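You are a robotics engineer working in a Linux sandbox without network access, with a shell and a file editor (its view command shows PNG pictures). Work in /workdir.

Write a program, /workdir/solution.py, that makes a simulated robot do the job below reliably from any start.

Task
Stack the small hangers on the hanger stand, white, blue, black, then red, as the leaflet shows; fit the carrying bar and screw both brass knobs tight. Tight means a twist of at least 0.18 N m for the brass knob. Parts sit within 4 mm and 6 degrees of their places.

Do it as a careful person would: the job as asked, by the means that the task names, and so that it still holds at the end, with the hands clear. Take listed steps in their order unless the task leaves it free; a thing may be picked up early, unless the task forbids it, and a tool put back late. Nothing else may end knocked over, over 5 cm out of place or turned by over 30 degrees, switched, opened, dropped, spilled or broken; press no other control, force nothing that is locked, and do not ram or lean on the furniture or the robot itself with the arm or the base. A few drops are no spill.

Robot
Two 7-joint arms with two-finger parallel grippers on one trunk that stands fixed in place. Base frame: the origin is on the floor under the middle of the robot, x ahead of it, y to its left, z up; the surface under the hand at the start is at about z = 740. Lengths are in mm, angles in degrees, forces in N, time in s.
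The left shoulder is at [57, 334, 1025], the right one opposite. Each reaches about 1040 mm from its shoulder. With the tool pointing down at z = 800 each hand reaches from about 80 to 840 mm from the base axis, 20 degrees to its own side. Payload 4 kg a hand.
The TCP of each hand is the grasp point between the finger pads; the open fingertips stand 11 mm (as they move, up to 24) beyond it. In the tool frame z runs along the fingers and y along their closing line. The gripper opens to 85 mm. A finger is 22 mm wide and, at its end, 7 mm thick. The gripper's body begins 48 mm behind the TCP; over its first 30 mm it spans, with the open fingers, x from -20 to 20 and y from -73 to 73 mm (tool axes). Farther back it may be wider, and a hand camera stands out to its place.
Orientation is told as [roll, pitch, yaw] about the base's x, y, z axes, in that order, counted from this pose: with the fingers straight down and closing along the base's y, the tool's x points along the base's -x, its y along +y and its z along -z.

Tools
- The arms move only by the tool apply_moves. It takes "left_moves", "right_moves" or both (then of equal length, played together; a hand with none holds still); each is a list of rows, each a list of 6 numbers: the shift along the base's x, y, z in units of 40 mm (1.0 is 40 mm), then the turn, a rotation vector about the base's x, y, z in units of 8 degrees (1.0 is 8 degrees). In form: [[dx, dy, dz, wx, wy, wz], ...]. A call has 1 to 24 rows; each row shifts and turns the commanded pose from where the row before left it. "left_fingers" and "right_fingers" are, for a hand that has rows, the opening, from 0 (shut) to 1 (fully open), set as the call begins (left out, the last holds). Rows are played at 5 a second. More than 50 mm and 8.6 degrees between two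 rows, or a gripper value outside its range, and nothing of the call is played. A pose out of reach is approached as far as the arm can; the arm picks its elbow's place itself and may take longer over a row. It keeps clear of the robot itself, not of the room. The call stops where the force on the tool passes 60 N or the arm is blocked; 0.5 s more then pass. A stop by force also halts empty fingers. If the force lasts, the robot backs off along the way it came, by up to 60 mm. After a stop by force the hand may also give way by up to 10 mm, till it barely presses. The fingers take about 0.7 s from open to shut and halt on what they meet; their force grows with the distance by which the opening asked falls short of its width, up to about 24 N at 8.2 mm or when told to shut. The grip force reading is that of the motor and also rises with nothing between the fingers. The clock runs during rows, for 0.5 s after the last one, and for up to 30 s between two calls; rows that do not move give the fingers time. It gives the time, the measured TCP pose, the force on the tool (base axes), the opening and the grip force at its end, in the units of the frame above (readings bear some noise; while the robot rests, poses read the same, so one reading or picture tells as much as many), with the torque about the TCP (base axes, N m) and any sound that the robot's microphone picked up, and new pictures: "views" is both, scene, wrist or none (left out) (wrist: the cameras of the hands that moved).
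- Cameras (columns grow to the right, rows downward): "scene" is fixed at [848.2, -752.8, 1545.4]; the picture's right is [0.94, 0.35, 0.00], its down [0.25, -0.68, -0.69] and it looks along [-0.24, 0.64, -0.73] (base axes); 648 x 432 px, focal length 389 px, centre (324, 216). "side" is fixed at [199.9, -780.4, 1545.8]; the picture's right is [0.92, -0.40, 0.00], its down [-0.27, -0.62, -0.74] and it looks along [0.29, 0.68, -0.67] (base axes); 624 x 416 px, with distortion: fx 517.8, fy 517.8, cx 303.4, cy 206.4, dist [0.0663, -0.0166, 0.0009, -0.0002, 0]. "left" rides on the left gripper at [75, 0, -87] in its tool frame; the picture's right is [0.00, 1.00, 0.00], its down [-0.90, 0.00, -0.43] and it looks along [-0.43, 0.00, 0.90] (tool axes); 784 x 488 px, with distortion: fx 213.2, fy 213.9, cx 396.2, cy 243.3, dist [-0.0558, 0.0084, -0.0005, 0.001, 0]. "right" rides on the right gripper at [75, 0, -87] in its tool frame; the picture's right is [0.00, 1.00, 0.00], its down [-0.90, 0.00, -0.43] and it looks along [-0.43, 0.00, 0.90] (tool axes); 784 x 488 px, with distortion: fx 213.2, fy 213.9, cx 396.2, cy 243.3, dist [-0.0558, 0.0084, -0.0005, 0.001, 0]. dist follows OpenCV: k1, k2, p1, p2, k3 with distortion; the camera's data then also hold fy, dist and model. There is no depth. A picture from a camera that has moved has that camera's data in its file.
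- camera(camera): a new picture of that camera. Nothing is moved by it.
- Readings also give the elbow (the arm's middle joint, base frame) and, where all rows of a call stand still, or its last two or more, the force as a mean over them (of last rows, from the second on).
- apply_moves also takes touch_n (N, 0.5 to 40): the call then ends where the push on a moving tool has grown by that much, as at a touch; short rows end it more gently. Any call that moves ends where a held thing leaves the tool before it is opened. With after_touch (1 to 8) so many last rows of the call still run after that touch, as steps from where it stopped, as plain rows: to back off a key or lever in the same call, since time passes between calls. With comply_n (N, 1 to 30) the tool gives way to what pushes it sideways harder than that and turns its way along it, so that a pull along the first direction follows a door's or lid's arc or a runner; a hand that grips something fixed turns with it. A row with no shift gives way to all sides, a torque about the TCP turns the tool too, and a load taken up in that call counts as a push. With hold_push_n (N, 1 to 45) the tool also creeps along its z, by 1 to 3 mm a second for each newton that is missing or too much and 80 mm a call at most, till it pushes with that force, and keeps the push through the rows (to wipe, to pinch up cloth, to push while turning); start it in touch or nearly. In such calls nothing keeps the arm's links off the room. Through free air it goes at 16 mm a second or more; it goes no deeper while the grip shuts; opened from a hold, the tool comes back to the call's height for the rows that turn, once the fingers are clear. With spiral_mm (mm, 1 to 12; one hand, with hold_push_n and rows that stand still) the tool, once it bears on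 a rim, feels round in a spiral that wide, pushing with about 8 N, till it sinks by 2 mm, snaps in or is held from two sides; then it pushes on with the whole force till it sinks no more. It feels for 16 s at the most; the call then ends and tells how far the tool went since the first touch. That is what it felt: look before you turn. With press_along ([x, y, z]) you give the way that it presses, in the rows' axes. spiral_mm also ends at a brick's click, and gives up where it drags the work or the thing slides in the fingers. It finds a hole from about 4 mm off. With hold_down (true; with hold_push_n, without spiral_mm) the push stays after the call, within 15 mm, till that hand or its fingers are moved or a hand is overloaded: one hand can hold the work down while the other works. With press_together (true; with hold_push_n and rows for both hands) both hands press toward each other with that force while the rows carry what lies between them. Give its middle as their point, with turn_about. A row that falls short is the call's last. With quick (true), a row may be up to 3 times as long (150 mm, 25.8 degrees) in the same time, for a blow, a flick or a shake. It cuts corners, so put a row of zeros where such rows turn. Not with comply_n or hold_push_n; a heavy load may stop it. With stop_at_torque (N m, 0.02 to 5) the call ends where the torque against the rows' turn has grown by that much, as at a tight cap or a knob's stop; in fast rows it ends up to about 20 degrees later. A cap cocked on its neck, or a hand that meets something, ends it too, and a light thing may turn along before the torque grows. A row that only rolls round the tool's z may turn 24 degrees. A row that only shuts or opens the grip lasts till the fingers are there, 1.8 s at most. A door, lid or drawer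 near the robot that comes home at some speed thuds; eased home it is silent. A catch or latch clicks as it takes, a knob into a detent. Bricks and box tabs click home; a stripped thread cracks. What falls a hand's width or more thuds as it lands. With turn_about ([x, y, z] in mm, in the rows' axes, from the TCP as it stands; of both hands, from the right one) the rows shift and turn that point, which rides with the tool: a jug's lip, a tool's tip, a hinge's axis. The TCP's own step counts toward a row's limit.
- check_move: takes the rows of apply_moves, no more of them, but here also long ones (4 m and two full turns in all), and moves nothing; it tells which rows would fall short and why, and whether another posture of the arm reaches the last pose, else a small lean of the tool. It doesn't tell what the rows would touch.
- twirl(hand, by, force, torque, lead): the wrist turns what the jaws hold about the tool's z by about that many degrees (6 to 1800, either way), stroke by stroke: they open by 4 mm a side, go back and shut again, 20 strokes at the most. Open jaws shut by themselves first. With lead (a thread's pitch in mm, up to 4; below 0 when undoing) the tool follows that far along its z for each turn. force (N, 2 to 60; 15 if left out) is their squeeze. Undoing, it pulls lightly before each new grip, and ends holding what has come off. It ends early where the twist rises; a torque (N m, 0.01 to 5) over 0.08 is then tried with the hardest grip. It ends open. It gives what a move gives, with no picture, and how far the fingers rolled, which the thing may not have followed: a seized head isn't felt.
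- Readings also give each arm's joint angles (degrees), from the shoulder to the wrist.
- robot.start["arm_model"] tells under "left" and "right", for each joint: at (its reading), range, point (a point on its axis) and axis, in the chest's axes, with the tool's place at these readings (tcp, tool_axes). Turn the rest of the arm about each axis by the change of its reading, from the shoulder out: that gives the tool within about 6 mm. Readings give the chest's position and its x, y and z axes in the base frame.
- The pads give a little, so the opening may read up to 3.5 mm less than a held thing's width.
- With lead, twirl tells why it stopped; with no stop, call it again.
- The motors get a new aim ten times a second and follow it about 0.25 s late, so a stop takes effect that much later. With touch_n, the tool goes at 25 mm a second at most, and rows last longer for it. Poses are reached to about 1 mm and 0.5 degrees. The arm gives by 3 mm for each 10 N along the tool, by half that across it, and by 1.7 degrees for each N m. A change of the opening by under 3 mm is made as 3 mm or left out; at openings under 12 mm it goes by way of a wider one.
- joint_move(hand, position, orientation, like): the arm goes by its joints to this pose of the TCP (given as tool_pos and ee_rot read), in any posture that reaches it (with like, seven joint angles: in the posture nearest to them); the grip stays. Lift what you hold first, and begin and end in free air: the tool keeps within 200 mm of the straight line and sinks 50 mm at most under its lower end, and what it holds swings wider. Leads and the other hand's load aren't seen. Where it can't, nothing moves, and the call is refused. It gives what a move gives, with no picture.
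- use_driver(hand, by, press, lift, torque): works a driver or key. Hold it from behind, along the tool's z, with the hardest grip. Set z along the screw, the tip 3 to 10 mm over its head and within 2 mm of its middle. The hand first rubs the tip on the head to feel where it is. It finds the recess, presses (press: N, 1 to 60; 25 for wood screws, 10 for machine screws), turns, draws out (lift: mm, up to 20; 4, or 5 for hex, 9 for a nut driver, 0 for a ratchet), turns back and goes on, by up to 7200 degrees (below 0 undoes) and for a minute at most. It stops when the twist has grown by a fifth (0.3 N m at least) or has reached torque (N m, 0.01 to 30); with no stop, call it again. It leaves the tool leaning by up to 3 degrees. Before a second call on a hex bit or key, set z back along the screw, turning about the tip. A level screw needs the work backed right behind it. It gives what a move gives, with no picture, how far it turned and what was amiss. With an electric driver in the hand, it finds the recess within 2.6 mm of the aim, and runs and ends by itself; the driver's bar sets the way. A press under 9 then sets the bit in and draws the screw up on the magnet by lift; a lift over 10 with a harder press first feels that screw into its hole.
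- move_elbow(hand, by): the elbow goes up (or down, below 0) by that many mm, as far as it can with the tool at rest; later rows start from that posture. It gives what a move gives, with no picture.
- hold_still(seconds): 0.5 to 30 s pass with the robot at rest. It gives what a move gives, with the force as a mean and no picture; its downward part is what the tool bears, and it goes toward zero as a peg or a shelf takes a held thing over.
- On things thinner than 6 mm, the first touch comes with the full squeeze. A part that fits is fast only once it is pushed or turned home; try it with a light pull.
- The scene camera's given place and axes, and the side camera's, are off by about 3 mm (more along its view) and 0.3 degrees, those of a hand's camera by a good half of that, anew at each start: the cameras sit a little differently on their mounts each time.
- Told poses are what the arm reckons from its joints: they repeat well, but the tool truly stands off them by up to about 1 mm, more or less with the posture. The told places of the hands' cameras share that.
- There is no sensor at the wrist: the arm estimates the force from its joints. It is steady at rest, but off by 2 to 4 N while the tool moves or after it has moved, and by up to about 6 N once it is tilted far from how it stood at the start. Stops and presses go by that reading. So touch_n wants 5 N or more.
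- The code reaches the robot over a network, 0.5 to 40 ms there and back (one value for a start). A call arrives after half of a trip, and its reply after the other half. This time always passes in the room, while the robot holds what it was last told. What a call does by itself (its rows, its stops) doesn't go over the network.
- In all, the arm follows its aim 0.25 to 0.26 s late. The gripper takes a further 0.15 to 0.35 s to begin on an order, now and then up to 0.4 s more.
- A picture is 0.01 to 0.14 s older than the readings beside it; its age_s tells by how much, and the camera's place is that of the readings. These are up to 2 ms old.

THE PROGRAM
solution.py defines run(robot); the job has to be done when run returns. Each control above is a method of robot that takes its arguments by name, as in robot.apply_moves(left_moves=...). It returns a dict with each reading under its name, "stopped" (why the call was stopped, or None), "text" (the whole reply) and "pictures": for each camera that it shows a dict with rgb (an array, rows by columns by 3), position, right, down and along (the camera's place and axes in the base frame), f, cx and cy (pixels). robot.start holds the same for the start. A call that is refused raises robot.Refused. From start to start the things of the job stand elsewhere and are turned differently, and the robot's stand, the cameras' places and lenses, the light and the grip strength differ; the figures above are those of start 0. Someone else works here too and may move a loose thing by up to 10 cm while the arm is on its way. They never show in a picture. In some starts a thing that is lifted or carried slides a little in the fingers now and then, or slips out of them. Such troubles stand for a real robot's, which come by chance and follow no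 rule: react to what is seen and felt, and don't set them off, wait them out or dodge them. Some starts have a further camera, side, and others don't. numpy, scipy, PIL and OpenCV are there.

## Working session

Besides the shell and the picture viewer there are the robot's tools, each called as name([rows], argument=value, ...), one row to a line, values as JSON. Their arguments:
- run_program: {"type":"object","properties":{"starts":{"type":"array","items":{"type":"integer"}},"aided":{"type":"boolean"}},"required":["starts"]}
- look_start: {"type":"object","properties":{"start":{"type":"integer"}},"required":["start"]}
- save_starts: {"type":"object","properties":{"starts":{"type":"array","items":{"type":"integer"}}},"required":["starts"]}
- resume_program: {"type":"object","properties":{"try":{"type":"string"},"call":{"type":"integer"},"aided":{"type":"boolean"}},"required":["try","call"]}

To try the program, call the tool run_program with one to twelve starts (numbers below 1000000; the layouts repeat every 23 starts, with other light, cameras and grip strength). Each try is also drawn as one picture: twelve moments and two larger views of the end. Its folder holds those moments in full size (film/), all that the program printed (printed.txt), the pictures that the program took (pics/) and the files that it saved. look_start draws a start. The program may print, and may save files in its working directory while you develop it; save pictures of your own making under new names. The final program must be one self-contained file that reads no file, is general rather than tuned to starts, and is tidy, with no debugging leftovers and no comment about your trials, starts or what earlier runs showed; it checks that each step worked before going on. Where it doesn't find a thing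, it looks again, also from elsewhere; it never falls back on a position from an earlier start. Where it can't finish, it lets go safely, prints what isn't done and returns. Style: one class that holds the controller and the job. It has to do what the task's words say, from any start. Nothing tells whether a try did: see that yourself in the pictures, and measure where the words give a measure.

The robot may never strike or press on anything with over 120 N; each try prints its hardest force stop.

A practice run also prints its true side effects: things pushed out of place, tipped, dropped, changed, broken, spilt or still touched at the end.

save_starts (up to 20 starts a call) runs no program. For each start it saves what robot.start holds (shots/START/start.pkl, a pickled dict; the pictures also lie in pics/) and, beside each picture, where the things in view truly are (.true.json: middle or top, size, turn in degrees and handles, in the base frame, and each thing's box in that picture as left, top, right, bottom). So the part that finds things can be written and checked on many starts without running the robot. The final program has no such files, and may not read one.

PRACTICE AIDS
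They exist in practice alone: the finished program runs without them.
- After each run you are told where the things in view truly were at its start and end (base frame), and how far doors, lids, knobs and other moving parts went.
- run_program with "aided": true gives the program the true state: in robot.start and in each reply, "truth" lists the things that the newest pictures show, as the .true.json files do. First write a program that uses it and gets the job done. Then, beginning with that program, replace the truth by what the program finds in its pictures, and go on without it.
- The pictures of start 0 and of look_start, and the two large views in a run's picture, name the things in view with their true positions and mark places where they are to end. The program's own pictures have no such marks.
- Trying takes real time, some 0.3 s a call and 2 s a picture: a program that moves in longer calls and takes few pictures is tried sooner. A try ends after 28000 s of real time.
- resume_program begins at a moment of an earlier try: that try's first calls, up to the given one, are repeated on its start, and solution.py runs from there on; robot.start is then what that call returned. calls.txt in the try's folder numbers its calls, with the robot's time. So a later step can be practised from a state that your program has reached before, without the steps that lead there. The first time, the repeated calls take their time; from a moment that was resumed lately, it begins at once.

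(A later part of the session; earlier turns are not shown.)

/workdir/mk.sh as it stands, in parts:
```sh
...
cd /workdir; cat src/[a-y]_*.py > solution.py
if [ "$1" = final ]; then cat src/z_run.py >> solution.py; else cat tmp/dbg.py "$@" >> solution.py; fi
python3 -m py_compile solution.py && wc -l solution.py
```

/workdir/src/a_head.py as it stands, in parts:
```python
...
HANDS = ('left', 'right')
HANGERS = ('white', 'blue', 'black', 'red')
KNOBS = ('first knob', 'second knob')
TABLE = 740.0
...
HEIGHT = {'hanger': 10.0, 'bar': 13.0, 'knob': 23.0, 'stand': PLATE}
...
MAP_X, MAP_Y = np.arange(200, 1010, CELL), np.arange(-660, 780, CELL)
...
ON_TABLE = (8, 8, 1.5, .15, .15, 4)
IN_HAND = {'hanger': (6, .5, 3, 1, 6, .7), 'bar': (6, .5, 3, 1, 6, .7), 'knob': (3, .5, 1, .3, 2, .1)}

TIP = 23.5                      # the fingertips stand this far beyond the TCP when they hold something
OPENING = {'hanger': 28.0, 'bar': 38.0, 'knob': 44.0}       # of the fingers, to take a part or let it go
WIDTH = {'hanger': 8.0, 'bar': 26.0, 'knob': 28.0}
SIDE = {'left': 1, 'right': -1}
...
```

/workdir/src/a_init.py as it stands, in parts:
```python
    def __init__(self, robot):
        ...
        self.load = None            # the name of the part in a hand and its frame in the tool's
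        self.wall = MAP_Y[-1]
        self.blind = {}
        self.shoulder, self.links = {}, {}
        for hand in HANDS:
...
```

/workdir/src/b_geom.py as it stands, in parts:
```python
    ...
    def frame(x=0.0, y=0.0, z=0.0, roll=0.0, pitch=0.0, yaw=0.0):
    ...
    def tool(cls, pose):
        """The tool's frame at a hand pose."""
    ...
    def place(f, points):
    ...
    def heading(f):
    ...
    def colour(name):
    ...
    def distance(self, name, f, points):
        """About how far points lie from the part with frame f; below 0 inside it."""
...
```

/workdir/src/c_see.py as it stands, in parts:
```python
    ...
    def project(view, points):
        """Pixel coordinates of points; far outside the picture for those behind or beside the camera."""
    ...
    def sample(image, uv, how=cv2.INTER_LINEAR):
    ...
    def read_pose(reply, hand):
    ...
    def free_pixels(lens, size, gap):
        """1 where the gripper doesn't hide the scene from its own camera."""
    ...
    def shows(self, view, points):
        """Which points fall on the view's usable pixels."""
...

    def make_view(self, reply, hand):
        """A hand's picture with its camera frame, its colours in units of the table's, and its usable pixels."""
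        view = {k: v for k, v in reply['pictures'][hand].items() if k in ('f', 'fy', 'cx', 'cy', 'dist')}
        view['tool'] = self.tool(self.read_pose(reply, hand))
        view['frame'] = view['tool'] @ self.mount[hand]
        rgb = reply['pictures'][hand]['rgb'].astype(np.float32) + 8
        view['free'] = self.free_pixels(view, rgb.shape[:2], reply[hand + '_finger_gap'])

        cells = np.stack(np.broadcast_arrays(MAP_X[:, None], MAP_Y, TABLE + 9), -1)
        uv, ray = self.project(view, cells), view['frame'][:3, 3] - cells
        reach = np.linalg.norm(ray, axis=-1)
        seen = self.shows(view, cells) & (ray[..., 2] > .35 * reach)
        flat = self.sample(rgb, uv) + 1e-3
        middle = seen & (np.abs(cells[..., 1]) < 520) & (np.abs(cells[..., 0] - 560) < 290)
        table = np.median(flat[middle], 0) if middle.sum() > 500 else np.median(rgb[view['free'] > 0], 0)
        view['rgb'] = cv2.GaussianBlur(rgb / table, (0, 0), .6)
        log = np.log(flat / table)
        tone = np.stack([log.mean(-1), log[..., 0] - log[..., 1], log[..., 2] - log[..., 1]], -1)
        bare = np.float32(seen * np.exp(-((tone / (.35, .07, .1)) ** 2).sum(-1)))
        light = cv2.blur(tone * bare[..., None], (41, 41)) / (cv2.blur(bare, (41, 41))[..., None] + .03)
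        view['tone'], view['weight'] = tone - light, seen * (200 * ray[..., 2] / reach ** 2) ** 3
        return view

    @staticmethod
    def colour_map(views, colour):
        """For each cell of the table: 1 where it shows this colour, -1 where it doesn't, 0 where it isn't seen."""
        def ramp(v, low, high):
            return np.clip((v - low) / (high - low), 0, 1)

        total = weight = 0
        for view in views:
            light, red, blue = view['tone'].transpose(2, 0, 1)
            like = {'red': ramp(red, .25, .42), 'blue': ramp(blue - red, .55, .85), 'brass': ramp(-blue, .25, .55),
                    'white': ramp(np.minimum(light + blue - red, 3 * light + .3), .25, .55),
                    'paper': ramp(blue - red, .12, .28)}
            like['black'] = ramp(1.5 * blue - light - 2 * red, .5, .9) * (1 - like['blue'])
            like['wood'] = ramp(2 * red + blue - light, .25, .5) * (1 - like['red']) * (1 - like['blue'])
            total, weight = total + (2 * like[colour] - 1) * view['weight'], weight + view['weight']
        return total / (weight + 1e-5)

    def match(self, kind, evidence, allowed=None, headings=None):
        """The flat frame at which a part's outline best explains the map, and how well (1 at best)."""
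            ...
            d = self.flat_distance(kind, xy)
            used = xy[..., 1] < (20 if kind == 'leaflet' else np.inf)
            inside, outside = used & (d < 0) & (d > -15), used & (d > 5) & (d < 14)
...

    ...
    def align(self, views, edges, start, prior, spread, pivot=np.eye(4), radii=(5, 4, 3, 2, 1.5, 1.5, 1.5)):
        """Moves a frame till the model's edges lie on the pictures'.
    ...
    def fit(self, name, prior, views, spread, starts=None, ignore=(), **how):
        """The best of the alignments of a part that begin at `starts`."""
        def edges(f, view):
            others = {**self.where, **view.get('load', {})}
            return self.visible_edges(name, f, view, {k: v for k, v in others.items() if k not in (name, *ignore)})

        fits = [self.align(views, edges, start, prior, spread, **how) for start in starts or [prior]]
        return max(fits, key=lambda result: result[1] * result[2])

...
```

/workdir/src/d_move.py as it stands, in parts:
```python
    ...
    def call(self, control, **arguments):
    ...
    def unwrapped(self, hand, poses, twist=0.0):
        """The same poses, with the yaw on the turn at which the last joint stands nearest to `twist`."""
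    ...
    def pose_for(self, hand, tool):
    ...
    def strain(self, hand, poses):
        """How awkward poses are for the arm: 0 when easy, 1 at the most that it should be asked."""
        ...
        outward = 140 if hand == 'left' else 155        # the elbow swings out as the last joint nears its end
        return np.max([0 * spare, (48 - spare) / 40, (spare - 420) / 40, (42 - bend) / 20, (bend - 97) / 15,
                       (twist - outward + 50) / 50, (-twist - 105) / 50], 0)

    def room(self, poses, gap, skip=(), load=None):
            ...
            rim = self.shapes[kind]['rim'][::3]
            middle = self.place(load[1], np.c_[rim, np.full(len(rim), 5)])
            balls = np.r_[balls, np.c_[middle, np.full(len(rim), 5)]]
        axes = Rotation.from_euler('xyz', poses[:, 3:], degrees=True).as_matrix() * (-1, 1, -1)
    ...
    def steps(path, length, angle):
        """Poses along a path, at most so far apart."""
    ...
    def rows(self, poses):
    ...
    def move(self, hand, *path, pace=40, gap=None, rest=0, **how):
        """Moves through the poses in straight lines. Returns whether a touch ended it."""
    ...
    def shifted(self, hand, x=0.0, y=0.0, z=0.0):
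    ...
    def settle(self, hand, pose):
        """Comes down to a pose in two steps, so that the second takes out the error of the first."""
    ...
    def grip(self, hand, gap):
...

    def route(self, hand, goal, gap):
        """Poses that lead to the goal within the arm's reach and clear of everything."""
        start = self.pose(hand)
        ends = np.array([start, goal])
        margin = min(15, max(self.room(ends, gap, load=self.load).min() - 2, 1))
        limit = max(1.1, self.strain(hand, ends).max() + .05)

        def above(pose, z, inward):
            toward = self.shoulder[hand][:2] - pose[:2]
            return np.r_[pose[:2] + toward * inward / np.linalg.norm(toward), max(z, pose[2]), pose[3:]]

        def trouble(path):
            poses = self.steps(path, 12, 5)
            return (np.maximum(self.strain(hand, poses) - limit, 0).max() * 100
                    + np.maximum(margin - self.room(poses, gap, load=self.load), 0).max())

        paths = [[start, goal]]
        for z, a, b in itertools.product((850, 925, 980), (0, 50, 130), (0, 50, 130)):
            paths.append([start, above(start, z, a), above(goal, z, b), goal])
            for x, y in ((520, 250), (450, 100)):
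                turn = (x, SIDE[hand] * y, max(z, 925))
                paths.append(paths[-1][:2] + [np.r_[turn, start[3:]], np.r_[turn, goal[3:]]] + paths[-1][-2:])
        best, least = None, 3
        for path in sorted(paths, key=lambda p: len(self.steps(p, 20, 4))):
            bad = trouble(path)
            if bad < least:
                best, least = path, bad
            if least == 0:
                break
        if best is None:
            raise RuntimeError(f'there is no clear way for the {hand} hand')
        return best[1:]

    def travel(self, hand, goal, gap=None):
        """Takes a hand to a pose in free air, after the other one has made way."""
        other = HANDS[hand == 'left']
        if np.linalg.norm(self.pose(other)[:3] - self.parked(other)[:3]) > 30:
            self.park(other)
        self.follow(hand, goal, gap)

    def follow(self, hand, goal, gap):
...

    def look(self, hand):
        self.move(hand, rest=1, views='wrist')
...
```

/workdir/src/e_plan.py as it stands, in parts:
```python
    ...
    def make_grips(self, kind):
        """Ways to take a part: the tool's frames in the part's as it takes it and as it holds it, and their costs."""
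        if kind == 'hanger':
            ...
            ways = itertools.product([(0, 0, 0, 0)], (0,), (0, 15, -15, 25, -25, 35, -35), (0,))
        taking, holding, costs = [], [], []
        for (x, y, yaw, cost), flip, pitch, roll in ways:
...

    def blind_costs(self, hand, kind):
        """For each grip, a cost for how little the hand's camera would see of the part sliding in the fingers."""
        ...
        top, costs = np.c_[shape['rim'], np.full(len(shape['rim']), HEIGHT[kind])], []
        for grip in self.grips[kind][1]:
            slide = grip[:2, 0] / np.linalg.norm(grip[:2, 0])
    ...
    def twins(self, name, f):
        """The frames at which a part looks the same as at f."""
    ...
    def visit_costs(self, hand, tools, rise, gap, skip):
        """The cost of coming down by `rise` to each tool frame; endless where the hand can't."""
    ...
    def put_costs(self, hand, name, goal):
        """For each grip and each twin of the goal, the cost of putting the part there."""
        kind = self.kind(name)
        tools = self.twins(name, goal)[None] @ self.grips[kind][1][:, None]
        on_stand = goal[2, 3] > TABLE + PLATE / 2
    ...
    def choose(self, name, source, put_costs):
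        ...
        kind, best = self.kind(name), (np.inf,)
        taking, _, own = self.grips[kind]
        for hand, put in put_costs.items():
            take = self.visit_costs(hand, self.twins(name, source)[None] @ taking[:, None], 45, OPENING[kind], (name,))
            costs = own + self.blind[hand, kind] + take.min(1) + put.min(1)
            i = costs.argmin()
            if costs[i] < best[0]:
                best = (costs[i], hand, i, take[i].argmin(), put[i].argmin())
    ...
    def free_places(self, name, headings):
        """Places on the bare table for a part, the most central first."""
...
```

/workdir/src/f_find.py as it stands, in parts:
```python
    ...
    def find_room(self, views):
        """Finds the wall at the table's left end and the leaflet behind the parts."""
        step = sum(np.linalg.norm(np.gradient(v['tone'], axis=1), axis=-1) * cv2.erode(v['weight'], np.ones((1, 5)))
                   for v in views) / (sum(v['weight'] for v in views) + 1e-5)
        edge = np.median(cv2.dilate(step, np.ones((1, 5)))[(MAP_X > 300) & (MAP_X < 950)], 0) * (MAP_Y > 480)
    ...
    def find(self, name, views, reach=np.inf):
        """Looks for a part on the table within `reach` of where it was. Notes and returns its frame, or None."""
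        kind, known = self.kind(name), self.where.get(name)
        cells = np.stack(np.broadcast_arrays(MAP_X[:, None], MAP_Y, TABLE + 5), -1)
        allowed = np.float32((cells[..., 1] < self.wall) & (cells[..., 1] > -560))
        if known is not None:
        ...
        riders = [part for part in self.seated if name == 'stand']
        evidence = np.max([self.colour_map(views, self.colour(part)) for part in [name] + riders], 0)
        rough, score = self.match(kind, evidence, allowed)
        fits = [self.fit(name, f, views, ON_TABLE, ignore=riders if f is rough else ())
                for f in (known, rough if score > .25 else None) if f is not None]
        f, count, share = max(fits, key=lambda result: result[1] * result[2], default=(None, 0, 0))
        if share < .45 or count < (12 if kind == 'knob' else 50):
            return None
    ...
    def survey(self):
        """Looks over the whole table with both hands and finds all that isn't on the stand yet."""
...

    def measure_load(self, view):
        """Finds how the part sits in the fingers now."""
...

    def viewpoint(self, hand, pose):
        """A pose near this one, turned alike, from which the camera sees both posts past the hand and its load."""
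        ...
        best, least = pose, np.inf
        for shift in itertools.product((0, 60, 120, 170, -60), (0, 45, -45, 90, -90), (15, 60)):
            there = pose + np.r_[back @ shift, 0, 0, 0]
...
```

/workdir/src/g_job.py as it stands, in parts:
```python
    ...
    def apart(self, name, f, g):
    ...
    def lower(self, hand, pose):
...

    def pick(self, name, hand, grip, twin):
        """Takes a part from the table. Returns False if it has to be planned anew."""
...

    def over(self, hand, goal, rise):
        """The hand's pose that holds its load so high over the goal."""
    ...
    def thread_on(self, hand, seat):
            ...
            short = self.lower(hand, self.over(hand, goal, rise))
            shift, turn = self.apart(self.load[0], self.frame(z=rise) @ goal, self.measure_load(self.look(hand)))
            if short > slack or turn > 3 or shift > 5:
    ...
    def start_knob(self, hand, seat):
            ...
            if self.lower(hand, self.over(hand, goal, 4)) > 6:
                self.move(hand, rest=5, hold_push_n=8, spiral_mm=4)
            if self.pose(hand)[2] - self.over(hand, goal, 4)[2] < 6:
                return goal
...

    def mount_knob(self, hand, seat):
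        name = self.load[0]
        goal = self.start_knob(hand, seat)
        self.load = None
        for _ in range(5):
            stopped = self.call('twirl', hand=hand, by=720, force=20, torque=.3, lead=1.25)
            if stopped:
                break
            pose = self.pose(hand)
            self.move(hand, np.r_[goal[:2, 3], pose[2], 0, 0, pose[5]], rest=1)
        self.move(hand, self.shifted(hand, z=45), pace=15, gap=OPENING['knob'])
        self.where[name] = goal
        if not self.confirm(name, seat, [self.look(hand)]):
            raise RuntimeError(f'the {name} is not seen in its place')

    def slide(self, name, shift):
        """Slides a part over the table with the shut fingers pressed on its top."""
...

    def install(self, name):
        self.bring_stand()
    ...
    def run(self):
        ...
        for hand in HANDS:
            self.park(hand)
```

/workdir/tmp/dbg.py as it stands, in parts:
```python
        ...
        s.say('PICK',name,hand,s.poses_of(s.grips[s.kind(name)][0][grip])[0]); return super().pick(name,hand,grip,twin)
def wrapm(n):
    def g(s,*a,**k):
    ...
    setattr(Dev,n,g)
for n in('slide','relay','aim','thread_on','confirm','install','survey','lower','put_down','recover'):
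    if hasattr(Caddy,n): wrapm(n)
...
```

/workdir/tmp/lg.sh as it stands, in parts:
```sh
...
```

```bash
cd /workdir; python3 - <<'E'
def sub(path,a,b):
    s=open(path).read(); assert s.count(a)==1,(path,a,s.count(a)); open(path,'w').write(s.replace(a,b))
def between(path,a,b,new):
    s=open(path).read(); i=s.index(a); j=s.index(b,i) if b else len(s); open(path,'w').write(s[:i]+new+s[j:])
sub('src/a_head.py',"IN_HAND = {'hanger': (6, .5, 3, 1, 6, .7), 'bar': (6, .5, 3, 1, 6, .7), 'knob': (3, .5, 1, .3, 2, .1)}",
 "IN_HAND = {'hanger': (6, .5, 3, 3, 6, .7), 'bar': (6, .5, 3, 3, 6, .7), 'knob': (.5, .3, 4, .3, 1, .1)}")
sub('src/a_init.py',"        self.blind = {}\n","        self.blind = {}             # costs of grips, by hand and kind, for what the camera can't see of the load\n        self.tried = []             # the (part, hand, grip) of each pick that was begun\n")
# --- seeing
sub('src/c_see.py','''        fits = [self.align(views, edges, start, prior, spread, **how) for start in starts or [prior]]
        return max(fits, key=lambda result: result[1] * result[2])''','''        fits = []
        for start in starts or [prior]:
            fits.append(self.align(views, edges, start, prior, spread, **how))
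            if fits[-1][2] > .85:
                break
        return max(fits, key=lambda result: result[1] * result[2])''')
between('src/c_see.py',"    def make_view(","    def match(",'''    def make_view(self, reply, hand):
        """A hand's picture with its camera frame, its colours in units of the table's, and its usable pixels."""
        view = {k: v for k, v in reply['pictures'][hand].items() if k in ('f', 'fy', 'cx', 'cy', 'dist')}
        view['tool'] = self.tool(self.read_pose(reply, hand))
        view['frame'] = view['tool'] @ self.mount[hand]
        rgb = reply['pictures'][hand]['rgb'].astype(np.float32) + 8
        view['free'] = self.free_pixels(view, rgb.shape[:2], reply[hand + '_finger_gap'])
        cells = self.cells(0)[20:-45, 45:-85]
        ray = view['frame'][:3, 3] - cells
        seen = self.shows(view, cells) & (ray[..., 2] > .35 * np.linalg.norm(ray, axis=-1))
        table = self.sample(rgb, self.project(view, cells))[seen] if seen.sum() > 500 else rgb[view['free'] > 0]
        view['rgb'] = cv2.GaussianBlur(rgb / np.median(table, 0), (0, 0), .6)
        return view

    @staticmethod
    def cells(height):
        """The points of the map, so high over the table."""
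        return np.stack(np.broadcast_arrays(MAP_X[:, None], MAP_Y, TABLE + height), -1)

    def flatten(self, view, height):
        """The view laid on the map: how its lightness, red and blue differ from bare wood, and each cell's weight."""
        if height not in view:
            cells = self.cells(height)
            ray = view['frame'][:3, 3] - cells
            reach = np.linalg.norm(ray, axis=-1)
            seen = self.shows(view, cells) & (ray[..., 2] > .35 * reach)
            log = np.log(self.sample(view['rgb'], self.project(view, cells)) + 1e-5)
            tone = np.stack([log.mean(-1), log[..., 0] - log[..., 1], log[..., 2] - log[..., 1]], -1)
            bare = np.float32(seen * np.exp(-((tone / (.35, .07, .1)) ** 2).sum(-1)))
            light = cv2.blur(tone * bare[..., None], (41, 41)) / (cv2.blur(bare, (41, 41))[..., None] + .03)
            view[height] = tone - light, seen * (200 * ray[..., 2] / reach ** 2) ** 3
        return view[height]

    def colour_map(self, views, colour, height=9):
        """For each cell of the map: 1 where it shows this colour, -1 where it doesn't, 0 where it isn't seen."""
        def ramp(v, low, high):
            return np.clip((v - low) / (high - low), 0, 1)

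        total = weights = 0
        for view in views:
            tone, weight = self.flatten(view, height)
            light, red, blue = tone.transpose(2, 0, 1)
            like = {'red': ramp(red, .25, .42), 'blue': ramp(blue - red, .55, .85), 'brass': ramp(-blue, .25, .55),
                    'white': ramp(np.minimum(light + blue - red, 3 * light + .3), .25, .55),
                    'paper': ramp(blue - red, .12, .28)}
            like['black'] = ramp(1.5 * blue - light - 2 * red, .5, .9) * (1 - like['blue'])
            like['wood'] = ramp(2 * red + blue - light, .25, .5) * (1 - like['red']) * (1 - like['blue'])
            total, weights = total + (2 * like[colour] - 1) * weight, weights + weight
        return total / (weights + 1e-5)

''')
# --- moving
sub('src/d_move.py','''            middle = self.place(load[1], np.c_[rim, np.full(len(rim), 5)])
            balls = np.r_[balls, np.c_[middle, np.full(len(rim), 5)]]''','''            for z in (0, HEIGHT[kind]):
                balls = np.r_[balls, np.c_[self.place(load[1], np.c_[rim, np.full(len(rim), z)]), np.zeros(len(rim))]]''')
between('src/d_move.py',"    def route(","    def look(",'''    def route(self, hand, goal, gap):
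        """Poses that lead to the goal within the arm's reach and clear of everything."""
        start = self.pose(hand)
        ends = np.array([start, goal])
        at_ends = self.room(ends, gap, load=self.load) - 2
        limit = max(1.1, self.strain(hand, ends).max() + .05)

        def above(pose, z, inward):
            toward = self.shoulder[hand][:2] - pose[:2]
            return np.r_[pose[:2] + toward * inward / np.linalg.norm(toward), max(z, pose[2]), pose[3:]]

        def trouble(path):
            poses = self.steps(path, 12, 5)
            away = np.linalg.norm(poses[:, None, :2] - ends[:, :2], axis=-1)
            margin = np.minimum((at_ends + away / 4).min(1), 32 if self.load else 15)
            return (np.maximum(self.strain(hand, poses) - limit, 0).max() * 100
                    + np.maximum((margin - self.room(poses, gap, load=self.load)) / np.maximum(margin, 8), 0).max() * 8)

        def in_reach(path):
            return 'fall short' not in self.robot.check_move(**{hand + '_moves': self.rows(self.steps(path, 250, 60))})['text']

        paths = [[start, goal]]
        for z, a, b in itertools.product((850, 925, 980), (0, 50, 130), (0, 50, 130)):
            paths.append([start, above(start, z, a), above(goal, z, b), goal])
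            for x, y in ((520, 250), (450, 100)):
                turn = (x, SIDE[hand] * y, max(z, 925))
                paths.append(paths[-1][:2] + [np.r_[turn, start[3:]], np.r_[turn, goal[3:]]] + paths[-1][-2:])
        second_best = []
        for path in sorted(paths, key=lambda p: len(self.steps(p, 20, 4))):
            bad = trouble(path)
            if bad == 0 and in_reach(path):
                return path[1:]
            if 0 < bad < 5:
                second_best.append((bad, path))
        for _, path in sorted(second_best, key=lambda option: option[0]):
            if in_reach(path):
                return path[1:]
        raise RuntimeError(f'there is no clear way for the {hand} hand')

    def travel(self, hand, goal, gap=None):
        """Takes a hand to a pose in free air, after the other one has made way."""
        other = HANDS[hand == 'left']
        if np.linalg.norm(self.pose(other)[:3] - self.parked(other)[:3]) > 50:
            self.park(other)
        self.follow(hand, goal, gap)

    def follow(self, hand, goal, gap):
        for _ in range(2):
            width = max(self.last[hand + '_finger_gap'], gap or 0)
            self.move(hand, *self.route(hand, goal, width), pace=30 if self.load else 40, gap=gap, rest=1)
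            if (np.abs(goal - self.pose(hand)) < (8, 8, 8, 3, 3, 3)).all():
                return
        raise RuntimeError(f'the {hand} hand does not reach its aim')

    def parked(self, hand):
        y = min(470, self.wall - 105) if hand == 'left' else -480
        return self.unwrapped(hand, (290, y, 1080, 0, 0, 190 * SIDE[hand]))

    def park(self, hand):
        self.follow(hand, self.parked(hand), 30)
        self.call('move_elbow', hand=hand, by=150)

''')
sub('src/d_move.py',"(twist - outward + 50) / 50, (-twist - 105) / 50], 0)","(twist - outward + 50) / 50, (-twist - 105) / 50, (330 - to_other) / 100], 0)")
sub('src/d_move.py',"        return np.max([0 * spare,","        to_other = np.linalg.norm(poses[:, :2] - self.parked(HANDS[hand == 'left'])[:2], axis=1)\n        return np.max([0 * spare,")
sub('src/a_init.py',"self.wall = MAP_Y[-1]","self.wall = 520.0           # at the table's left end; taken to be near till it is seen")
# --- planning
between('src/e_plan.py','        """Ways to take a part','        if kind == ','        """Ways to take a part: the tool\'s frames in the part\'s, and their costs."""\n')
between('src/e_plan.py',"        taking, holding, costs = [], [], []","    def blind_costs(",'''        frames, costs = [], []
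        for (x, y, yaw, cost), flip, pitch, roll in ways:
            z = (3.5 if kind == 'knob' else 2) + np.abs(np.sin(np.radians([pitch, roll]))) @ (11, OPENING[kind] / 2 + 7)
            frames.append(self.tool((x, y, z, roll, pitch, yaw + flip)) @ self.frame(z=-TIP))
            costs.append(cost + (pitch / 30) ** 2 + (roll / 8) ** 2)
        return np.array(frames), np.array(costs)

''')
sub('src/e_plan.py',"for grip in self.grips[kind][1]:","for grip in self.grips[kind][0]:")
sub('src/e_plan.py',"self.grips[kind][1][:, None]","self.grips[kind][0][:, None]")
sub('src/e_plan.py',"taking, _, own = self.grips[kind]","grips, own = self.grips[kind]")
sub('src/e_plan.py',"@ taking[:, None], 45,","@ grips[:, None], 45,")
sub('src/e_plan.py',"            i = costs.argmin()\n","""            for part, used, grip in self.tried:
                if (part, used) == (name, hand):
                    costs += .15 + .3 * (np.arange(len(costs)) == grip)
            i = costs.argmin()
""")
# --- finding
sub('src/f_find.py','''        step = sum(np.linalg.norm(np.gradient(v['tone'], axis=1), axis=-1) * cv2.erode(v['weight'], np.ones((1, 5)))
                   for v in views) / (sum(v['weight'] for v in views) + 1e-5)''','''        maps = [self.flatten(view, 9) for view in views]
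        step = sum(np.linalg.norm(np.gradient(tone, axis=1), axis=-1) * cv2.erode(weight, np.ones((1, 5)))
                   for tone, weight in maps) / (sum(weight for _, weight in maps) + 1e-5)''')
sub('src/f_find.py',"        cells = np.stack(np.broadcast_arrays(MAP_X[:, None], MAP_Y, TABLE + 5), -1)\n","        cells = self.cells(5)\n")
sub('src/f_find.py','''        evidence = np.max([self.colour_map(views, self.colour(part)) for part in [name] + riders], 0)
        rough, score = self.match(kind, evidence, allowed)
        fits = [self.fit(name, f, views, ON_TABLE, ignore=riders if f is rough else ())
                for f in (known, rough if score > .25 else None) if f is not None]
        f, count, share = max(fits, key=lambda result: result[1] * result[2], default=(None, 0, 0))
''','''        top = [name, *(part for part in riders if part in HANGERS)][-1]
        height = round(self.seated[top][2, 3]) + 9 if top != name else 9
        rough, score = self.match(self.kind(top), self.colour_map(views, self.colour(top), height), allowed)
        fits = [self.fit(name, f, views, ON_TABLE) for f in (known, rough if score > .25 else None) if f is not None]
        f, count, share = max(fits, key=lambda result: result[1] * result[2], default=(None, 0, 0))
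''')
sub('src/c_see.py','''            others = {**self.where, **view.get('load', {})}
''','''            riders = {part: f @ seat for part, seat in self.seated.items() if name == 'stand'}
            others = {**self.where, **riders, **view.get('load', {})}
''')
sub('src/f_find.py','''                self.park(hand)
                if hand not in self.mount:''','''                self.park(hand)
                if hand not in self.mount:''')
between('src/f_find.py',"    def measure_load(","    def viewpoint(",'''    def measure_load(self, view, needed=True):
        """Finds how the part sits in the fingers now. Returns its frame."""
        name, held = self.load
        pads = np.linalg.inv(held) @ self.frame(z=TIP - 4)
        prior = view['tool'] @ held
        slides = [(x, 0, 0, 0, pitch) for x, pitch in itertools.product((0, -6, 6, -12, 12), (0, -5, 5, -10, 10))]
        slides[1:1] = [(0, 0, z, roll, pitch) for z, roll, pitch in itertools.product((0, 5), (0, 7, -7), (0, 7, -7))][1:]
        starts = [prior @ pads @ self.frame(*slide) @ np.linalg.inv(pads) for slide in slides]
        f, count, share = self.fit(name, prior, [view], IN_HAND[self.kind(name)], starts, tuple(self.where), pivot=pads)
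        if share > .35:
            self.load = name, np.linalg.inv(view['tool']) @ f
        elif needed:
            raise RuntimeError(f'the {name} is not seen in the hand')
        view['load'] = {name: view['tool'] @ self.load[1]}
        return view['load'][name]

''')
sub('src/f_find.py',"(15, 60)):","(25, 65)):")
# --- job
between('src/g_job.py',"    def pick(","    def over(",'''    def lift_off(self, hand):
        """Lifts the load straight up, or first draws it out from under what overhangs it."""
        low = self.shifted(hand, z=2.5)

        def cost(path):
            poses = self.steps(path, 3, 5)
            room = self.room(poses, WIDTH[self.kind(self.load[0])], load=self.load).min()
            return np.linalg.norm(path[1] - low) / 20 + 3 * max(4 - room, 0) + 3 * self.strain(hand, poses).max()

        outs = [low + np.r_[length * np.cos(angle), length * np.sin(angle), 0, 0, 0, 0]
                for length in (0, 12, 25, 40) for angle in np.radians(range(0, 360 if length else 1, 45))]
        self.move(hand, *min(([low, out, out + (0, 0, 42, 0, 0, 0)] for out in outs), key=cost), pace=10)

    def pick(self, name, hand, grip, twin):
        """Takes a part from where it lies. Returns False if it has to be planned anew."""
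        kind, expected = self.kind(name), self.twins(name, self.where[name])[twin]
        taking = self.grips[kind][0][grip]
        self.tried.append((name, hand, grip))
        self.travel(hand, self.pose_for(hand, self.frame(z=45) @ expected @ taking), OPENING[kind])
        found = self.find(name, [self.look(hand)], 130)
        if found is None:
            raise RuntimeError(f'the {name} is not where it was')
        shift, turn = self.apart(name, expected, found)
        if shift > 8 or turn > 5:
            self.tried.pop()
            return False
        source = min(self.twins(name, found), key=lambda f: np.linalg.norm(f - expected))
        pose = self.pose_for(hand, source @ taking)
        self.settle(hand, pose + (0, 0, 26, 0, 0, 0))
        if self.lower(hand, pose) > 2.5:
            raise RuntimeError(f'the fingers met something over the {name}')
        if not -3.5 < self.grip(hand, 0) - WIDTH[kind] < 3:
            raise RuntimeError(f'the fingers did not close on the {name}')
        x, _, z = (np.linalg.inv(self.tool(self.pose(hand))) @ source @ taking)[:3, 3]
        self.load = name, self.frame(x, 0, z) @ np.linalg.inv(taking)
        del self.where[name]
        self.lift_off(hand)
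        self.measure_load(self.look(hand))
        return True

''')
sub('src/g_job.py',"goal, self.measure_load(self.look(hand)))","goal, self.measure_load(self.look(hand), False))")
sub('src/g_job.py',"                self.move(hand, rest=5, hold_push_n=8, spiral_mm=4)\n","                self.call('apply_moves', **{hand + '_moves': [[0] * 6] * 5}, hold_push_n=8, spiral_mm=4)\n")
between('src/g_job.py',"    def mount_knob(","    def slide(",'''    def mount_knob(self, hand, seat):
        name = self.load[0]
        goal = self.start_knob(hand, seat)
        goal[:2, 3] = (goal[:2, 3] + self.pose(hand)[:2]) / 2
        self.load = None
        self.grip(hand, OPENING['knob'])
        for _ in range(5):
            self.move(hand, np.r_[goal[:3, 3] + (0, 0, TIP + 6), 0, 0, self.pose(hand)[5]], rest=1)
            if self.call('twirl', hand=hand, by=720, force=20, torque=.3, lead=1.25):
                break
        self.move(hand, self.shifted(hand, z=45), pace=15, gap=OPENING['knob'])
        self.where[name] = goal
        if not self.confirm(name, seat, [self.look(hand)]):
            raise RuntimeError(f'the {name} is not seen in its place')

''')
between('src/g_job.py',"    def install(",None,'''    def clear_way(self, name):
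        """Moves away a knob that lies where the hangers are to hang over the stand, or close by the bar."""
        for knob in KNOBS:
            if name in (HANGERS[0], 'bar'):
                f = self.where['stand' if name in HANGERS else name]
                if self.distance(name, f, self.where[knob][:3, 3]) < 40:
                    goal = self.where['stand'] @ self.seat(knob, self.free_post(knob))
                    self.relay(knob, {hand: self.put_costs(hand, knob, goal) for hand in HANDS})

    def install(self, name):
        self.bring_stand()
        self.clear_way(name)
        hand, seat = self.fetch(name, self.seat(name, self.free_post(name) if name in KNOBS else 1))
        (self.mount_knob if name in KNOBS else self.mount_flat)(hand, seat)
        self.seated[name] = seat

    def free_hands(self):
        """Lays down what a hand still holds and takes both hands out of the way."""
        for hand in sorted(HANDS, key=lambda h: self.pose(h)[2]):
            if self.load and self.last[hand + '_finger_gap'] < WIDTH[self.kind(self.load[0])] - 4:
                self.load = None
            if not self.load:
                self.grip(hand, max(self.last[hand + '_finger_gap'] + 8, 28) if self.pose(hand)[2] < 900 else 30)
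            self.move(hand, self.shifted(hand, z=np.clip(905 - self.pose(hand)[2], 0, 130 if self.load else 60)), pace=10)
            if self.load:
                self.lay_aside(hand)
            self.park(hand)

    def lay_aside(self, hand):
        """Lays the load on the nearest free place."""
        name = self.load[0]
        now = self.tool(self.pose(hand)) @ self.load[1]
        places = itertools.islice(self.free_places(name, self.heading(now) + np.array([0, 45, -45, 90, -90])), 60)
        goal = min(places, key=lambda f: np.linalg.norm(f[:2, 3] - now[:2, 3]) / 300 + self.visit_costs(
            hand, (f @ np.linalg.inv(self.load[1]))[None], 45, OPENING[self.kind(name)], ())[0])
        self.put_down(hand, goal)

    def run(self):
        order = HANGERS + ('bar',) + KNOBS
        for attempt in range(8):
            try:
                if attempt:
                    self.free_hands()
                self.survey()
                for name in order:
                    if name not in self.seated:
                        self.install(name)
                break
            except (RuntimeError, self.robot.Refused) as trouble:
                self.report(trouble)
        self.free_hands()
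''')
sub('tmp/dbg.py',"def wrapm(n):","    def report(s,t):\n        tb=traceback.extract_tb(t.__traceback__); s.say('TROUBLE',t,[x.name for x in tb if x.name!='g'][1:]); print(f'!{s.n}',str(t)[:110]); s.nt=getattr(s,'nt',0)+1\n        if s.nt>=s.maxt: raise SystemError('stop')\n    maxt=4\ndef wrapm(n):")
sub('tmp/dbg.py',"'put_down','recover')","'put_down','free_hands')")
E
./mk.sh; python3 - <<'E'
import numpy as np
X=np.arange(200,1010,3.);Y=np.arange(-660,780,3.); print(X[20:-45][[0,-1]],Y[45:-85][[0,-1]])
E
```

```text
1185 solution.py
[260. 872.] [-525.  522.]
```

run_program(starts=[9,1,2,3], aided=true)

```text
start 9: the program ran to its end; ended at 702 s after 218 calls; force stops 0; side effects: none; picture: runs/017_start9/film.png
truly, at the start (base frame, mm): hanger stand middle [584.0, 58.0, 800.0], turned -88.0 degrees; small hanger middle [538.0, -279.0, 745.0], turned 72.0 degrees; small hanger middle [804.0, 370.0, 745.0], turned -88.0 degrees; small hanger middle [536.0, 394.0, 745.0], turned 87.0 degrees; small hanger middle [752.0, -237.0, 745.0], turned -90.0 degrees; carrying bar middle [768.0, 72.0, 746.0], turned -76.0 degrees; brass knob middle [468.0, -30.0, 751.0], turned 54.0 degrees; brass knob middle [475.0, 118.0, 751.0], turned -13.0 degrees
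truly, at the end (base frame, mm): hanger stand middle [583.0, 58.0, 800.0], turned -88.0 degrees; small hanger middle [617.0, 59.0, 765.0], turned -88.0 degrees; small hanger middle [616.0, 59.0, 775.0], turned -88.0 degrees; small hanger middle [616.0, 59.0, 785.0], turned -88.0 degrees; small hanger middle [617.0, 59.0, 795.0], turned -88.0 degrees; carrying bar middle [554.0, 58.0, 841.0], turned -88.0 degrees; brass knob middle [559.0, -65.0, 859.0], turned 44.0 degrees; brass knob middle [551.0, 179.0, 859.0], turned 178.0 degrees; drying rod middle [544.0, -608.0, 763.0], turned -90.0 degrees; drying rod middle [578.0, -608.0, 763.0], turned -90.0 degrees
seated 7 wall 685.0 elbow gap 110 cpu 33

start 1: the program ran to its end; ended at 382 s after 248 calls; force stops 0; side effects: caddy knob1 is still touched; picture: runs/017_start1/film.png
truly, at the start (base frame, mm): hanger stand middle [548.0, -35.0, 800.0], turned 178.0 degrees; small hanger middle [450.0, -203.0, 745.0], turned -178.0 degrees; small hanger middle [748.0, 355.0, 745.0], turned -90.0 degrees; small hanger middle [494.0, 293.0, 745.0], turned -62.0 degrees; small hanger middle [731.0, -282.0, 745.0], turned -89.0 degrees; carrying bar middle [771.0, 51.0, 746.0], turned -91.0 degrees; brass knob middle [544.0, 83.0, 751.0], turned -69.0 degrees; brass knob middle [570.0, -385.0, 751.0], turned 107.0 degrees
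truly, at the end (base frame, mm): hanger stand middle [548.0, -35.0, 800.0], turned 178.0 degrees; small hanger middle [547.0, -68.0, 765.0], turned 178.0 degrees; small hanger middle [548.0, -68.0, 775.0], turned 178.0 degrees; small hanger middle [545.0, -66.0, 785.0], turned 178.0 degrees; small hanger middle [546.0, -66.0, 795.0], turned 178.0 degrees; carrying bar middle [550.0, -7.0, 841.0], turned -2.0 degrees; brass knob middle [544.0, 83.0, 751.0], turned -69.0 degrees; brass knob middle [421.0, -120.0, 799.0], turned -125.0 degrees
!40 the left arm stopped: stopped in row 7 (left hand): the held thing left the tool; the commanded pose is now th
!170 the right arm stopped: stopped in row 8 (right hand): the held thing left the tool; the commanded pose is now 
!198 the first knob is not seen in the hand
!201 the first knob is not seen in the hand
EXC SystemError('stop')
seated 5 wall 634.0 elbow gap 183 cpu 42

start 2: the program ran to its end; ended at 681 s after 388 calls; force stops 0; side effects: none; picture: runs/017_start2/film.png
truly, at the start (base frame, mm): hanger stand middle [638.0, 40.0, 800.0], turned -90.0 degrees; small hanger middle [411.0, -214.0, 745.0], turned 164.0 degrees; small hanger middle [734.0, 366.0, 745.0], turned -85.0 degrees; small hanger middle [426.0, 366.0, 745.0], turned -177.0 degrees; small hanger middle [771.0, -375.0, 745.0], turned -119.0 degrees; carrying bar middle [755.0, 61.0, 746.0], turned -89.0 degrees; brass knob middle [694.0, -161.0, 751.0], turned 6.0 degrees; brass knob middle [526.0, -23.0, 751.0], turned -2.0 degrees
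truly, at the end (base frame, mm): hanger stand middle [637.0, 32.0, 800.0], turned -91.0 degrees; small hanger middle [670.0, 31.0, 765.0], turned -91.0 degrees; small hanger middle [670.0, 32.0, 775.0], turned -91.0 degrees; small hanger middle [670.0, 31.0, 785.0], turned -91.0 degrees; small hanger middle [669.0, 31.0, 795.0], turned -91.0 degrees; carrying bar middle [609.0, 33.0, 841.0], turned -90.0 degrees; brass knob middle [607.0, -90.0, 859.0], turned 159.0 degrees; brass knob middle [526.0, -23.0, 751.0], turned -2.0 degrees; drying rod middle [542.0, -635.0, 763.0], turned -96.0 degrees; drying rod middle [575.0, -638.0, 763.0], turned -96.0 degrees; drying rod middle [609.0, -642.0, 763.0], turned -96.0 degrees
!148 the first knob is not seen in its place
!180 cannot find: second knob
!212 cannot find: second knob
!240 there is no clear way for the right hand
EXC SystemError('stop')
seated 5 wall 631.0 elbow gap 148 cpu 46

start 3: the program ran to its end; ended at 780 s after 377 calls; force stops 0; side effects: none; picture: runs/017_start3/film.png
truly, at the start (base frame, mm): hanger stand middle [599.0, 137.0, 800.0], turned -88.0 degrees; small hanger middle [492.0, -204.0, 745.0], turned -14.0 degrees; small hanger middle [751.0, 466.0, 745.0], turned -91.0 degrees; small hanger middle [479.0, 526.0, 745.0], turned -51.0 degrees; small hanger middle [751.0, -226.0, 745.0], turned -90.0 degrees; carrying bar middle [810.0, 130.0, 746.0], turned -90.0 degrees; brass knob middle [730.0, 170.0, 751.0], turned 106.0 degrees; brass knob middle [446.0, 127.0, 751.0], turned 135.0 degrees
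truly, at the end (base frame, mm): hanger stand middle [594.0, 127.0, 800.0], turned -84.0 degrees; small hanger middle [627.0, 130.0, 765.0], turned -84.0 degrees; small hanger middle [626.0, 130.0, 775.0], turned -84.0 degrees; small hanger middle [627.0, 131.0, 785.0], turned -84.0 degrees; small hanger middle [626.0, 130.0, 795.0], turned -84.0 degrees; carrying bar middle [568.0, 123.0, 841.0], turned -84.0 degrees; brass knob middle [579.0, 3.0, 859.0], turned -121.0 degrees; brass knob middle [446.0, 127.0, 751.0], turned 135.0 degrees; drying rod middle [544.0, -558.0, 763.0], turned -90.0 degrees; drying rod middle [578.0, -558.0, 763.0], turned -90.0 degrees
!163 the bar does not go over the posts
!238 the first knob is not seen in its place
!270 cannot find: second knob
!302 cannot find: second knob
EXC SystemError('stop')
seated 5 wall 730.0 elbow gap 104 cpu 63
```

```bash
cd /workdir; W=260 tmp/lg.sh 017_start9 138 | grep -v '^ ' | grep -E 'twirl|TEXT|stud|confirm|lower ->' | sed -E "s/\['.*//" | cut -c1-250; ls runs/017_start9 | grep -v pkl
```

```text
[139 t258] fit find_stud stud [46] [559.5 -66. 848. 0. 0. 61.7] d [-1. -1.3 0. 0. 0. 0.] n27 sh0.93 err [-0.8 -1.1 0.]
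[142 t262] lower -> 3.155142618794798
[145 t325] . twirl left 0 [559.7 -65.4 875.7 0.1 -0.2 61.3] F [2.4 0.5 -1.1] Tz 0.07 gap 41.6 0.1 q7 69.7 80 720.0 
[145 t325] TEXT {'stopped': None, 'time': 325.1, 'fingers rolled': 720.0, 'strokes': 6} 
[147 t386] . twirl left 0 [560. -65.5 875. -0.1 0. 60.6] F [1.7 1.8 -1.1] Tz 0.03 gap 41.6 0.1 q7 71.8 81 720.0 
[147 t386] TEXT {'stopped': None, 'time': 386.0, 'fingers rolled': 720.0, 'strokes': 6} 
[149 t447] . twirl left 0 [560.1 -65.3 875.3 -0.2 -0.1 60.4] F [2.2 -0.6 -1.9] Tz 0.03 gap 41.6 0.0 q7 72.2 81 720.0 
[149 t447] TEXT {'stopped': None, 'time': 447.4, 'fingers rolled': 720.0, 'strokes': 6} 
[151 t460] . twirl left 0 [559.4 -66. 877.6 -0.1 -0.1 55.5] F [2.4 0. -1.3] Tz 0.04 gap 41.6 0.0 q7 76.6 86 the twist at the wrist rose to the torque asked for 2.0 
[151 t460] TEXT {'stopped': 'the twist at the wrist rose to the torque asked for', 'time': 460.2, 'fingers rolled': 2.0, 'strokes': 2} 
[153 t462] fit confirm first knob [47] [560.6 -64.2 848.3 0.2 0.1 61.7] d [1.1 -1.4 0.3 0.2 0.1 0.] n49 sh0.81 err [0.6 0.8 0.3] 0.0 tilt 0
[153 t462] confirm -> True
[159 t474] lower -> -0.10000000000002274
[165 t486] fit find_stud stud [50] [551.5 177.7 848. 0. 0. 76.7] d [-1.6 -0.2 0. 0. 0. -0.] n27 sh0.94 err [0.8 -1.2 0.]
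[168 t490] lower -> 4.079640609681292
[171 t553] . twirl left 0 [551.5 179.4 875.9 -0.3 -0.5 76.4] F [2.4 -0.6 -1.6] Tz 0.0 gap 40.3 0.1 q7 72.8 86 720.0 
[171 t553] TEXT {'stopped': None, 'time': 553.1, 'fingers rolled': 720.0, 'strokes': 6} 
[173 t614] . twirl left 0 [551.4 178.7 874.7 0.1 -0.3 76.7] F [0.8 0.4 -1.4] Tz 0.09 gap 40.3 0.0 q7 71.3 85 720.0 
[173 t614] TEXT {'stopped': None, 'time': 614.0, 'fingers rolled': 720.0, 'strokes': 6} 
[175 t676] . twirl left 0 [551.7 178.9 875.3 -0.3 0. 76.7] F [1. 1.8 -1.1] Tz -0.03 gap 40.8 0.1 q7 71.1 86 720.0 
[175 t676] TEXT {'stopped': None, 'time': 676.2, 'fingers rolled': 720.0, 'strokes': 6} 
[177 t689] . twirl left 0 [551.2 178.4 877.7 0.1 -0.3 66.3] F [2. 0.2 -1.7] Tz -0.01 gap 40.3 0.0 q7 79.8 96 the twist at the wrist rose to the torque asked for 11.0 
[177 t689] TEXT {'stopped': 'the twist at the wrist rose to the torque asked for', 'time': 688.8, 'fingers rolled': 11.0, 'strokes': 2} 
[179 t691] fit confirm second knob [51] [551.9 179.8 847.1 0.1 -0.2 76.7] d [0.4 -0.1 -0.9 0.1 -0.2 0.] n56 sh0.94 err [0.9 0.7 -0.9] 0.0 tilt 0
[179 t691] confirm -> True
calls.txt
film
film.png
log.txt
pics
printed.txt
solution.py
```

```bash
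cd /workdir; W=260 tmp/lg.sh 017_start2 128 149| grep -v '^ ' | grep -E 'twirl|TEXT|stud|confirm|lower ->' | sed -E "s/\['.*//" | cut -c1-220; W=200 tmp/lg.sh 017_start2 149 181 | grep -E 'knob|TROUBLE'; grep TROUBLE runs/017_start*/log.txt | cut -c1-250
```

```text
[129 t246] lower -> 0.5
[135 t259] fit find_stud stud [46] [610.3 -81.5 848. 0. 0. -90.1] d [0.3 1.2 0. 0. 0. 0.] n26 sh0.88 err [0.3 0.5 0.]
[138 t263] lower -> 8.022328949185408
[139 t273] TEXT {'stopped': 'stopped in row 5 (right hand): it sank and bears again, or is held from two sides; the commanded pose is now the measured one', 'time': 272.8, 'the right tool went since the first touch': [-2
[142 t326] . twirl right 0 [606.4 -89.1 876.9 -1. -0.1 90.7] F [1. -0.1 -0.3] Tz 0.05 gap 40.5 0.0 q7 -103.0 -114 720.0 
[142 t326] TEXT {'stopped': None, 'time': 325.8, 'fingers rolled': 720.0, 'strokes': 5} 
[144 t386] . twirl right 0 [608. -89.2 876.7 -0.1 0. 90.3] F [0.9 0. 0.6] Tz 0.09 gap 39.7 0.1 q7 -102.7 -114 720.0 
[144 t386] TEXT {'stopped': None, 'time': 385.6, 'fingers rolled': 720.0, 'strokes': 5} 
[146 t454] . twirl right 0 [606.9 -90.3 875.9 -0.7 0. 136.9] F [0.5 0.1 0.5] Tz 0.16 gap 40.5 0.1 q7 -61.2 -67 the twist at the wrist rose to the torque asked for 691.0 
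[146 t454] TEXT {'stopped': 'the twist at the wrist rose to the torque asked for', 'time': 454.1, 'fingers rolled': 691.0, 'strokes': 6} 
[148 t456] fit confirm first knob [47] [609.6 -82.8 847.6 -0.1 0.1 -90.1] d [1.6 0.6 -0.4 -0.1 0.1 -0.] n13 sh0.21 err [2.7 7.2 -0.4] 0.0 tilt 0
[148 t456] confirm -> False
[168 t497] match knob [524. -24. 740. 0. 0. 0.] 0.85
[168 t497] fit find first knob [48, 49, 50, 51] [524.2 -24. 739.6 0. -0. -0.] d [0.2 0. -0.4 0. -0. -0.] n59 sh0.91 err [-1.8 -1. -0.4] 0.0 tilt 0
[168 t497] match knob [620. -39. 740. 0. 0. 0.] 0.46
[168 t497] fit find second knob [48, 49, 50, 51] [619.5 -39.4 740. 0. -0. 0.] d [-0.5 -0.4 -0. 0. -0. 0.] n0 sh0.01 err [93.5 -16.4 -0.] 0.0 tilt 0
[180 t532] match knob [524. -24. 740. 0. 0. 0.] 0.83
[180 t532] fit find first knob [48, 49, 50, 51, 52, 53, 54, 55] [524.8 -24. 739.6 -0. -0. -0.1] d [0.8 -0. -0.4 -0. -0. -0.1] n212 sh0.92 err [-1.2 -1. -0.4] 0.0 tilt 0
[180 t532] match knob [896. 597. 740. 0. 0. 0.] 0.35
[180 t532] fit find second knob [48, 49, 50, 51, 52, 53, 54, 55] [894.4 598.8 740.1 -0. -0. 0.] d [-1.6 1.8 0.1 -0. -0. 0.] n1 sh0.03 err [368.4 621.8 0.1] 0.0 tilt 0
[180 t532] TROUBLE cannot find: second knob ['survey']
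runs/017_start1/log.txt:[40 t74] TROUBLE the left arm stopped: stopped in row 7 (left hand): the held thing left the tool; the commanded pose is now the measured one ['install', 'fetch', 'pick', 'pick', 'lift_off', 'move']
runs/017_start1/log.txt:[170 t321] TROUBLE the right arm stopped: stopped in row 8 (right hand): the held thing left the tool; the commanded pose is now the measured one ['install', 'mount_knob', 'start_knob', 'find_stud', 'travel', 'follow', 'move']
runs/017_start1/log.txt:[198 t376] TROUBLE the first knob is not seen in the hand ['install', 'fetch', 'pick', 'pick', 'measure_load']
runs/017_start1/log.txt:[201 t382] TROUBLE the first knob is not seen in the hand ['free_hands', 'lay_aside', 'put_down', 'measure_load']
runs/017_start2/log.txt:[148 t456] TROUBLE the first knob is not seen in its place ['install', 'mount_knob']
runs/017_start2/log.txt:[180 t532] TROUBLE cannot find: second knob ['survey']
runs/017_start2/log.txt:[212 t611] TROUBLE cannot find: second knob ['survey']
runs/017_start2/log.txt:[240 t678] TROUBLE there is no clear way for the right hand ['survey', 'follow', 'route']
runs/017_start3/log.txt:[163 t303] TROUBLE the bar does not go over the posts ['install', 'mount_flat']
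runs/017_start3/log.txt:[238 t630] TROUBLE the first knob is not seen in its place ['install', 'mount_knob']
runs/017_start3/log.txt:[270 t704] TROUBLE cannot find: second knob ['survey']
runs/017_start3/log.txt:[302 t780] TROUBLE cannot find: second knob ['survey']
```

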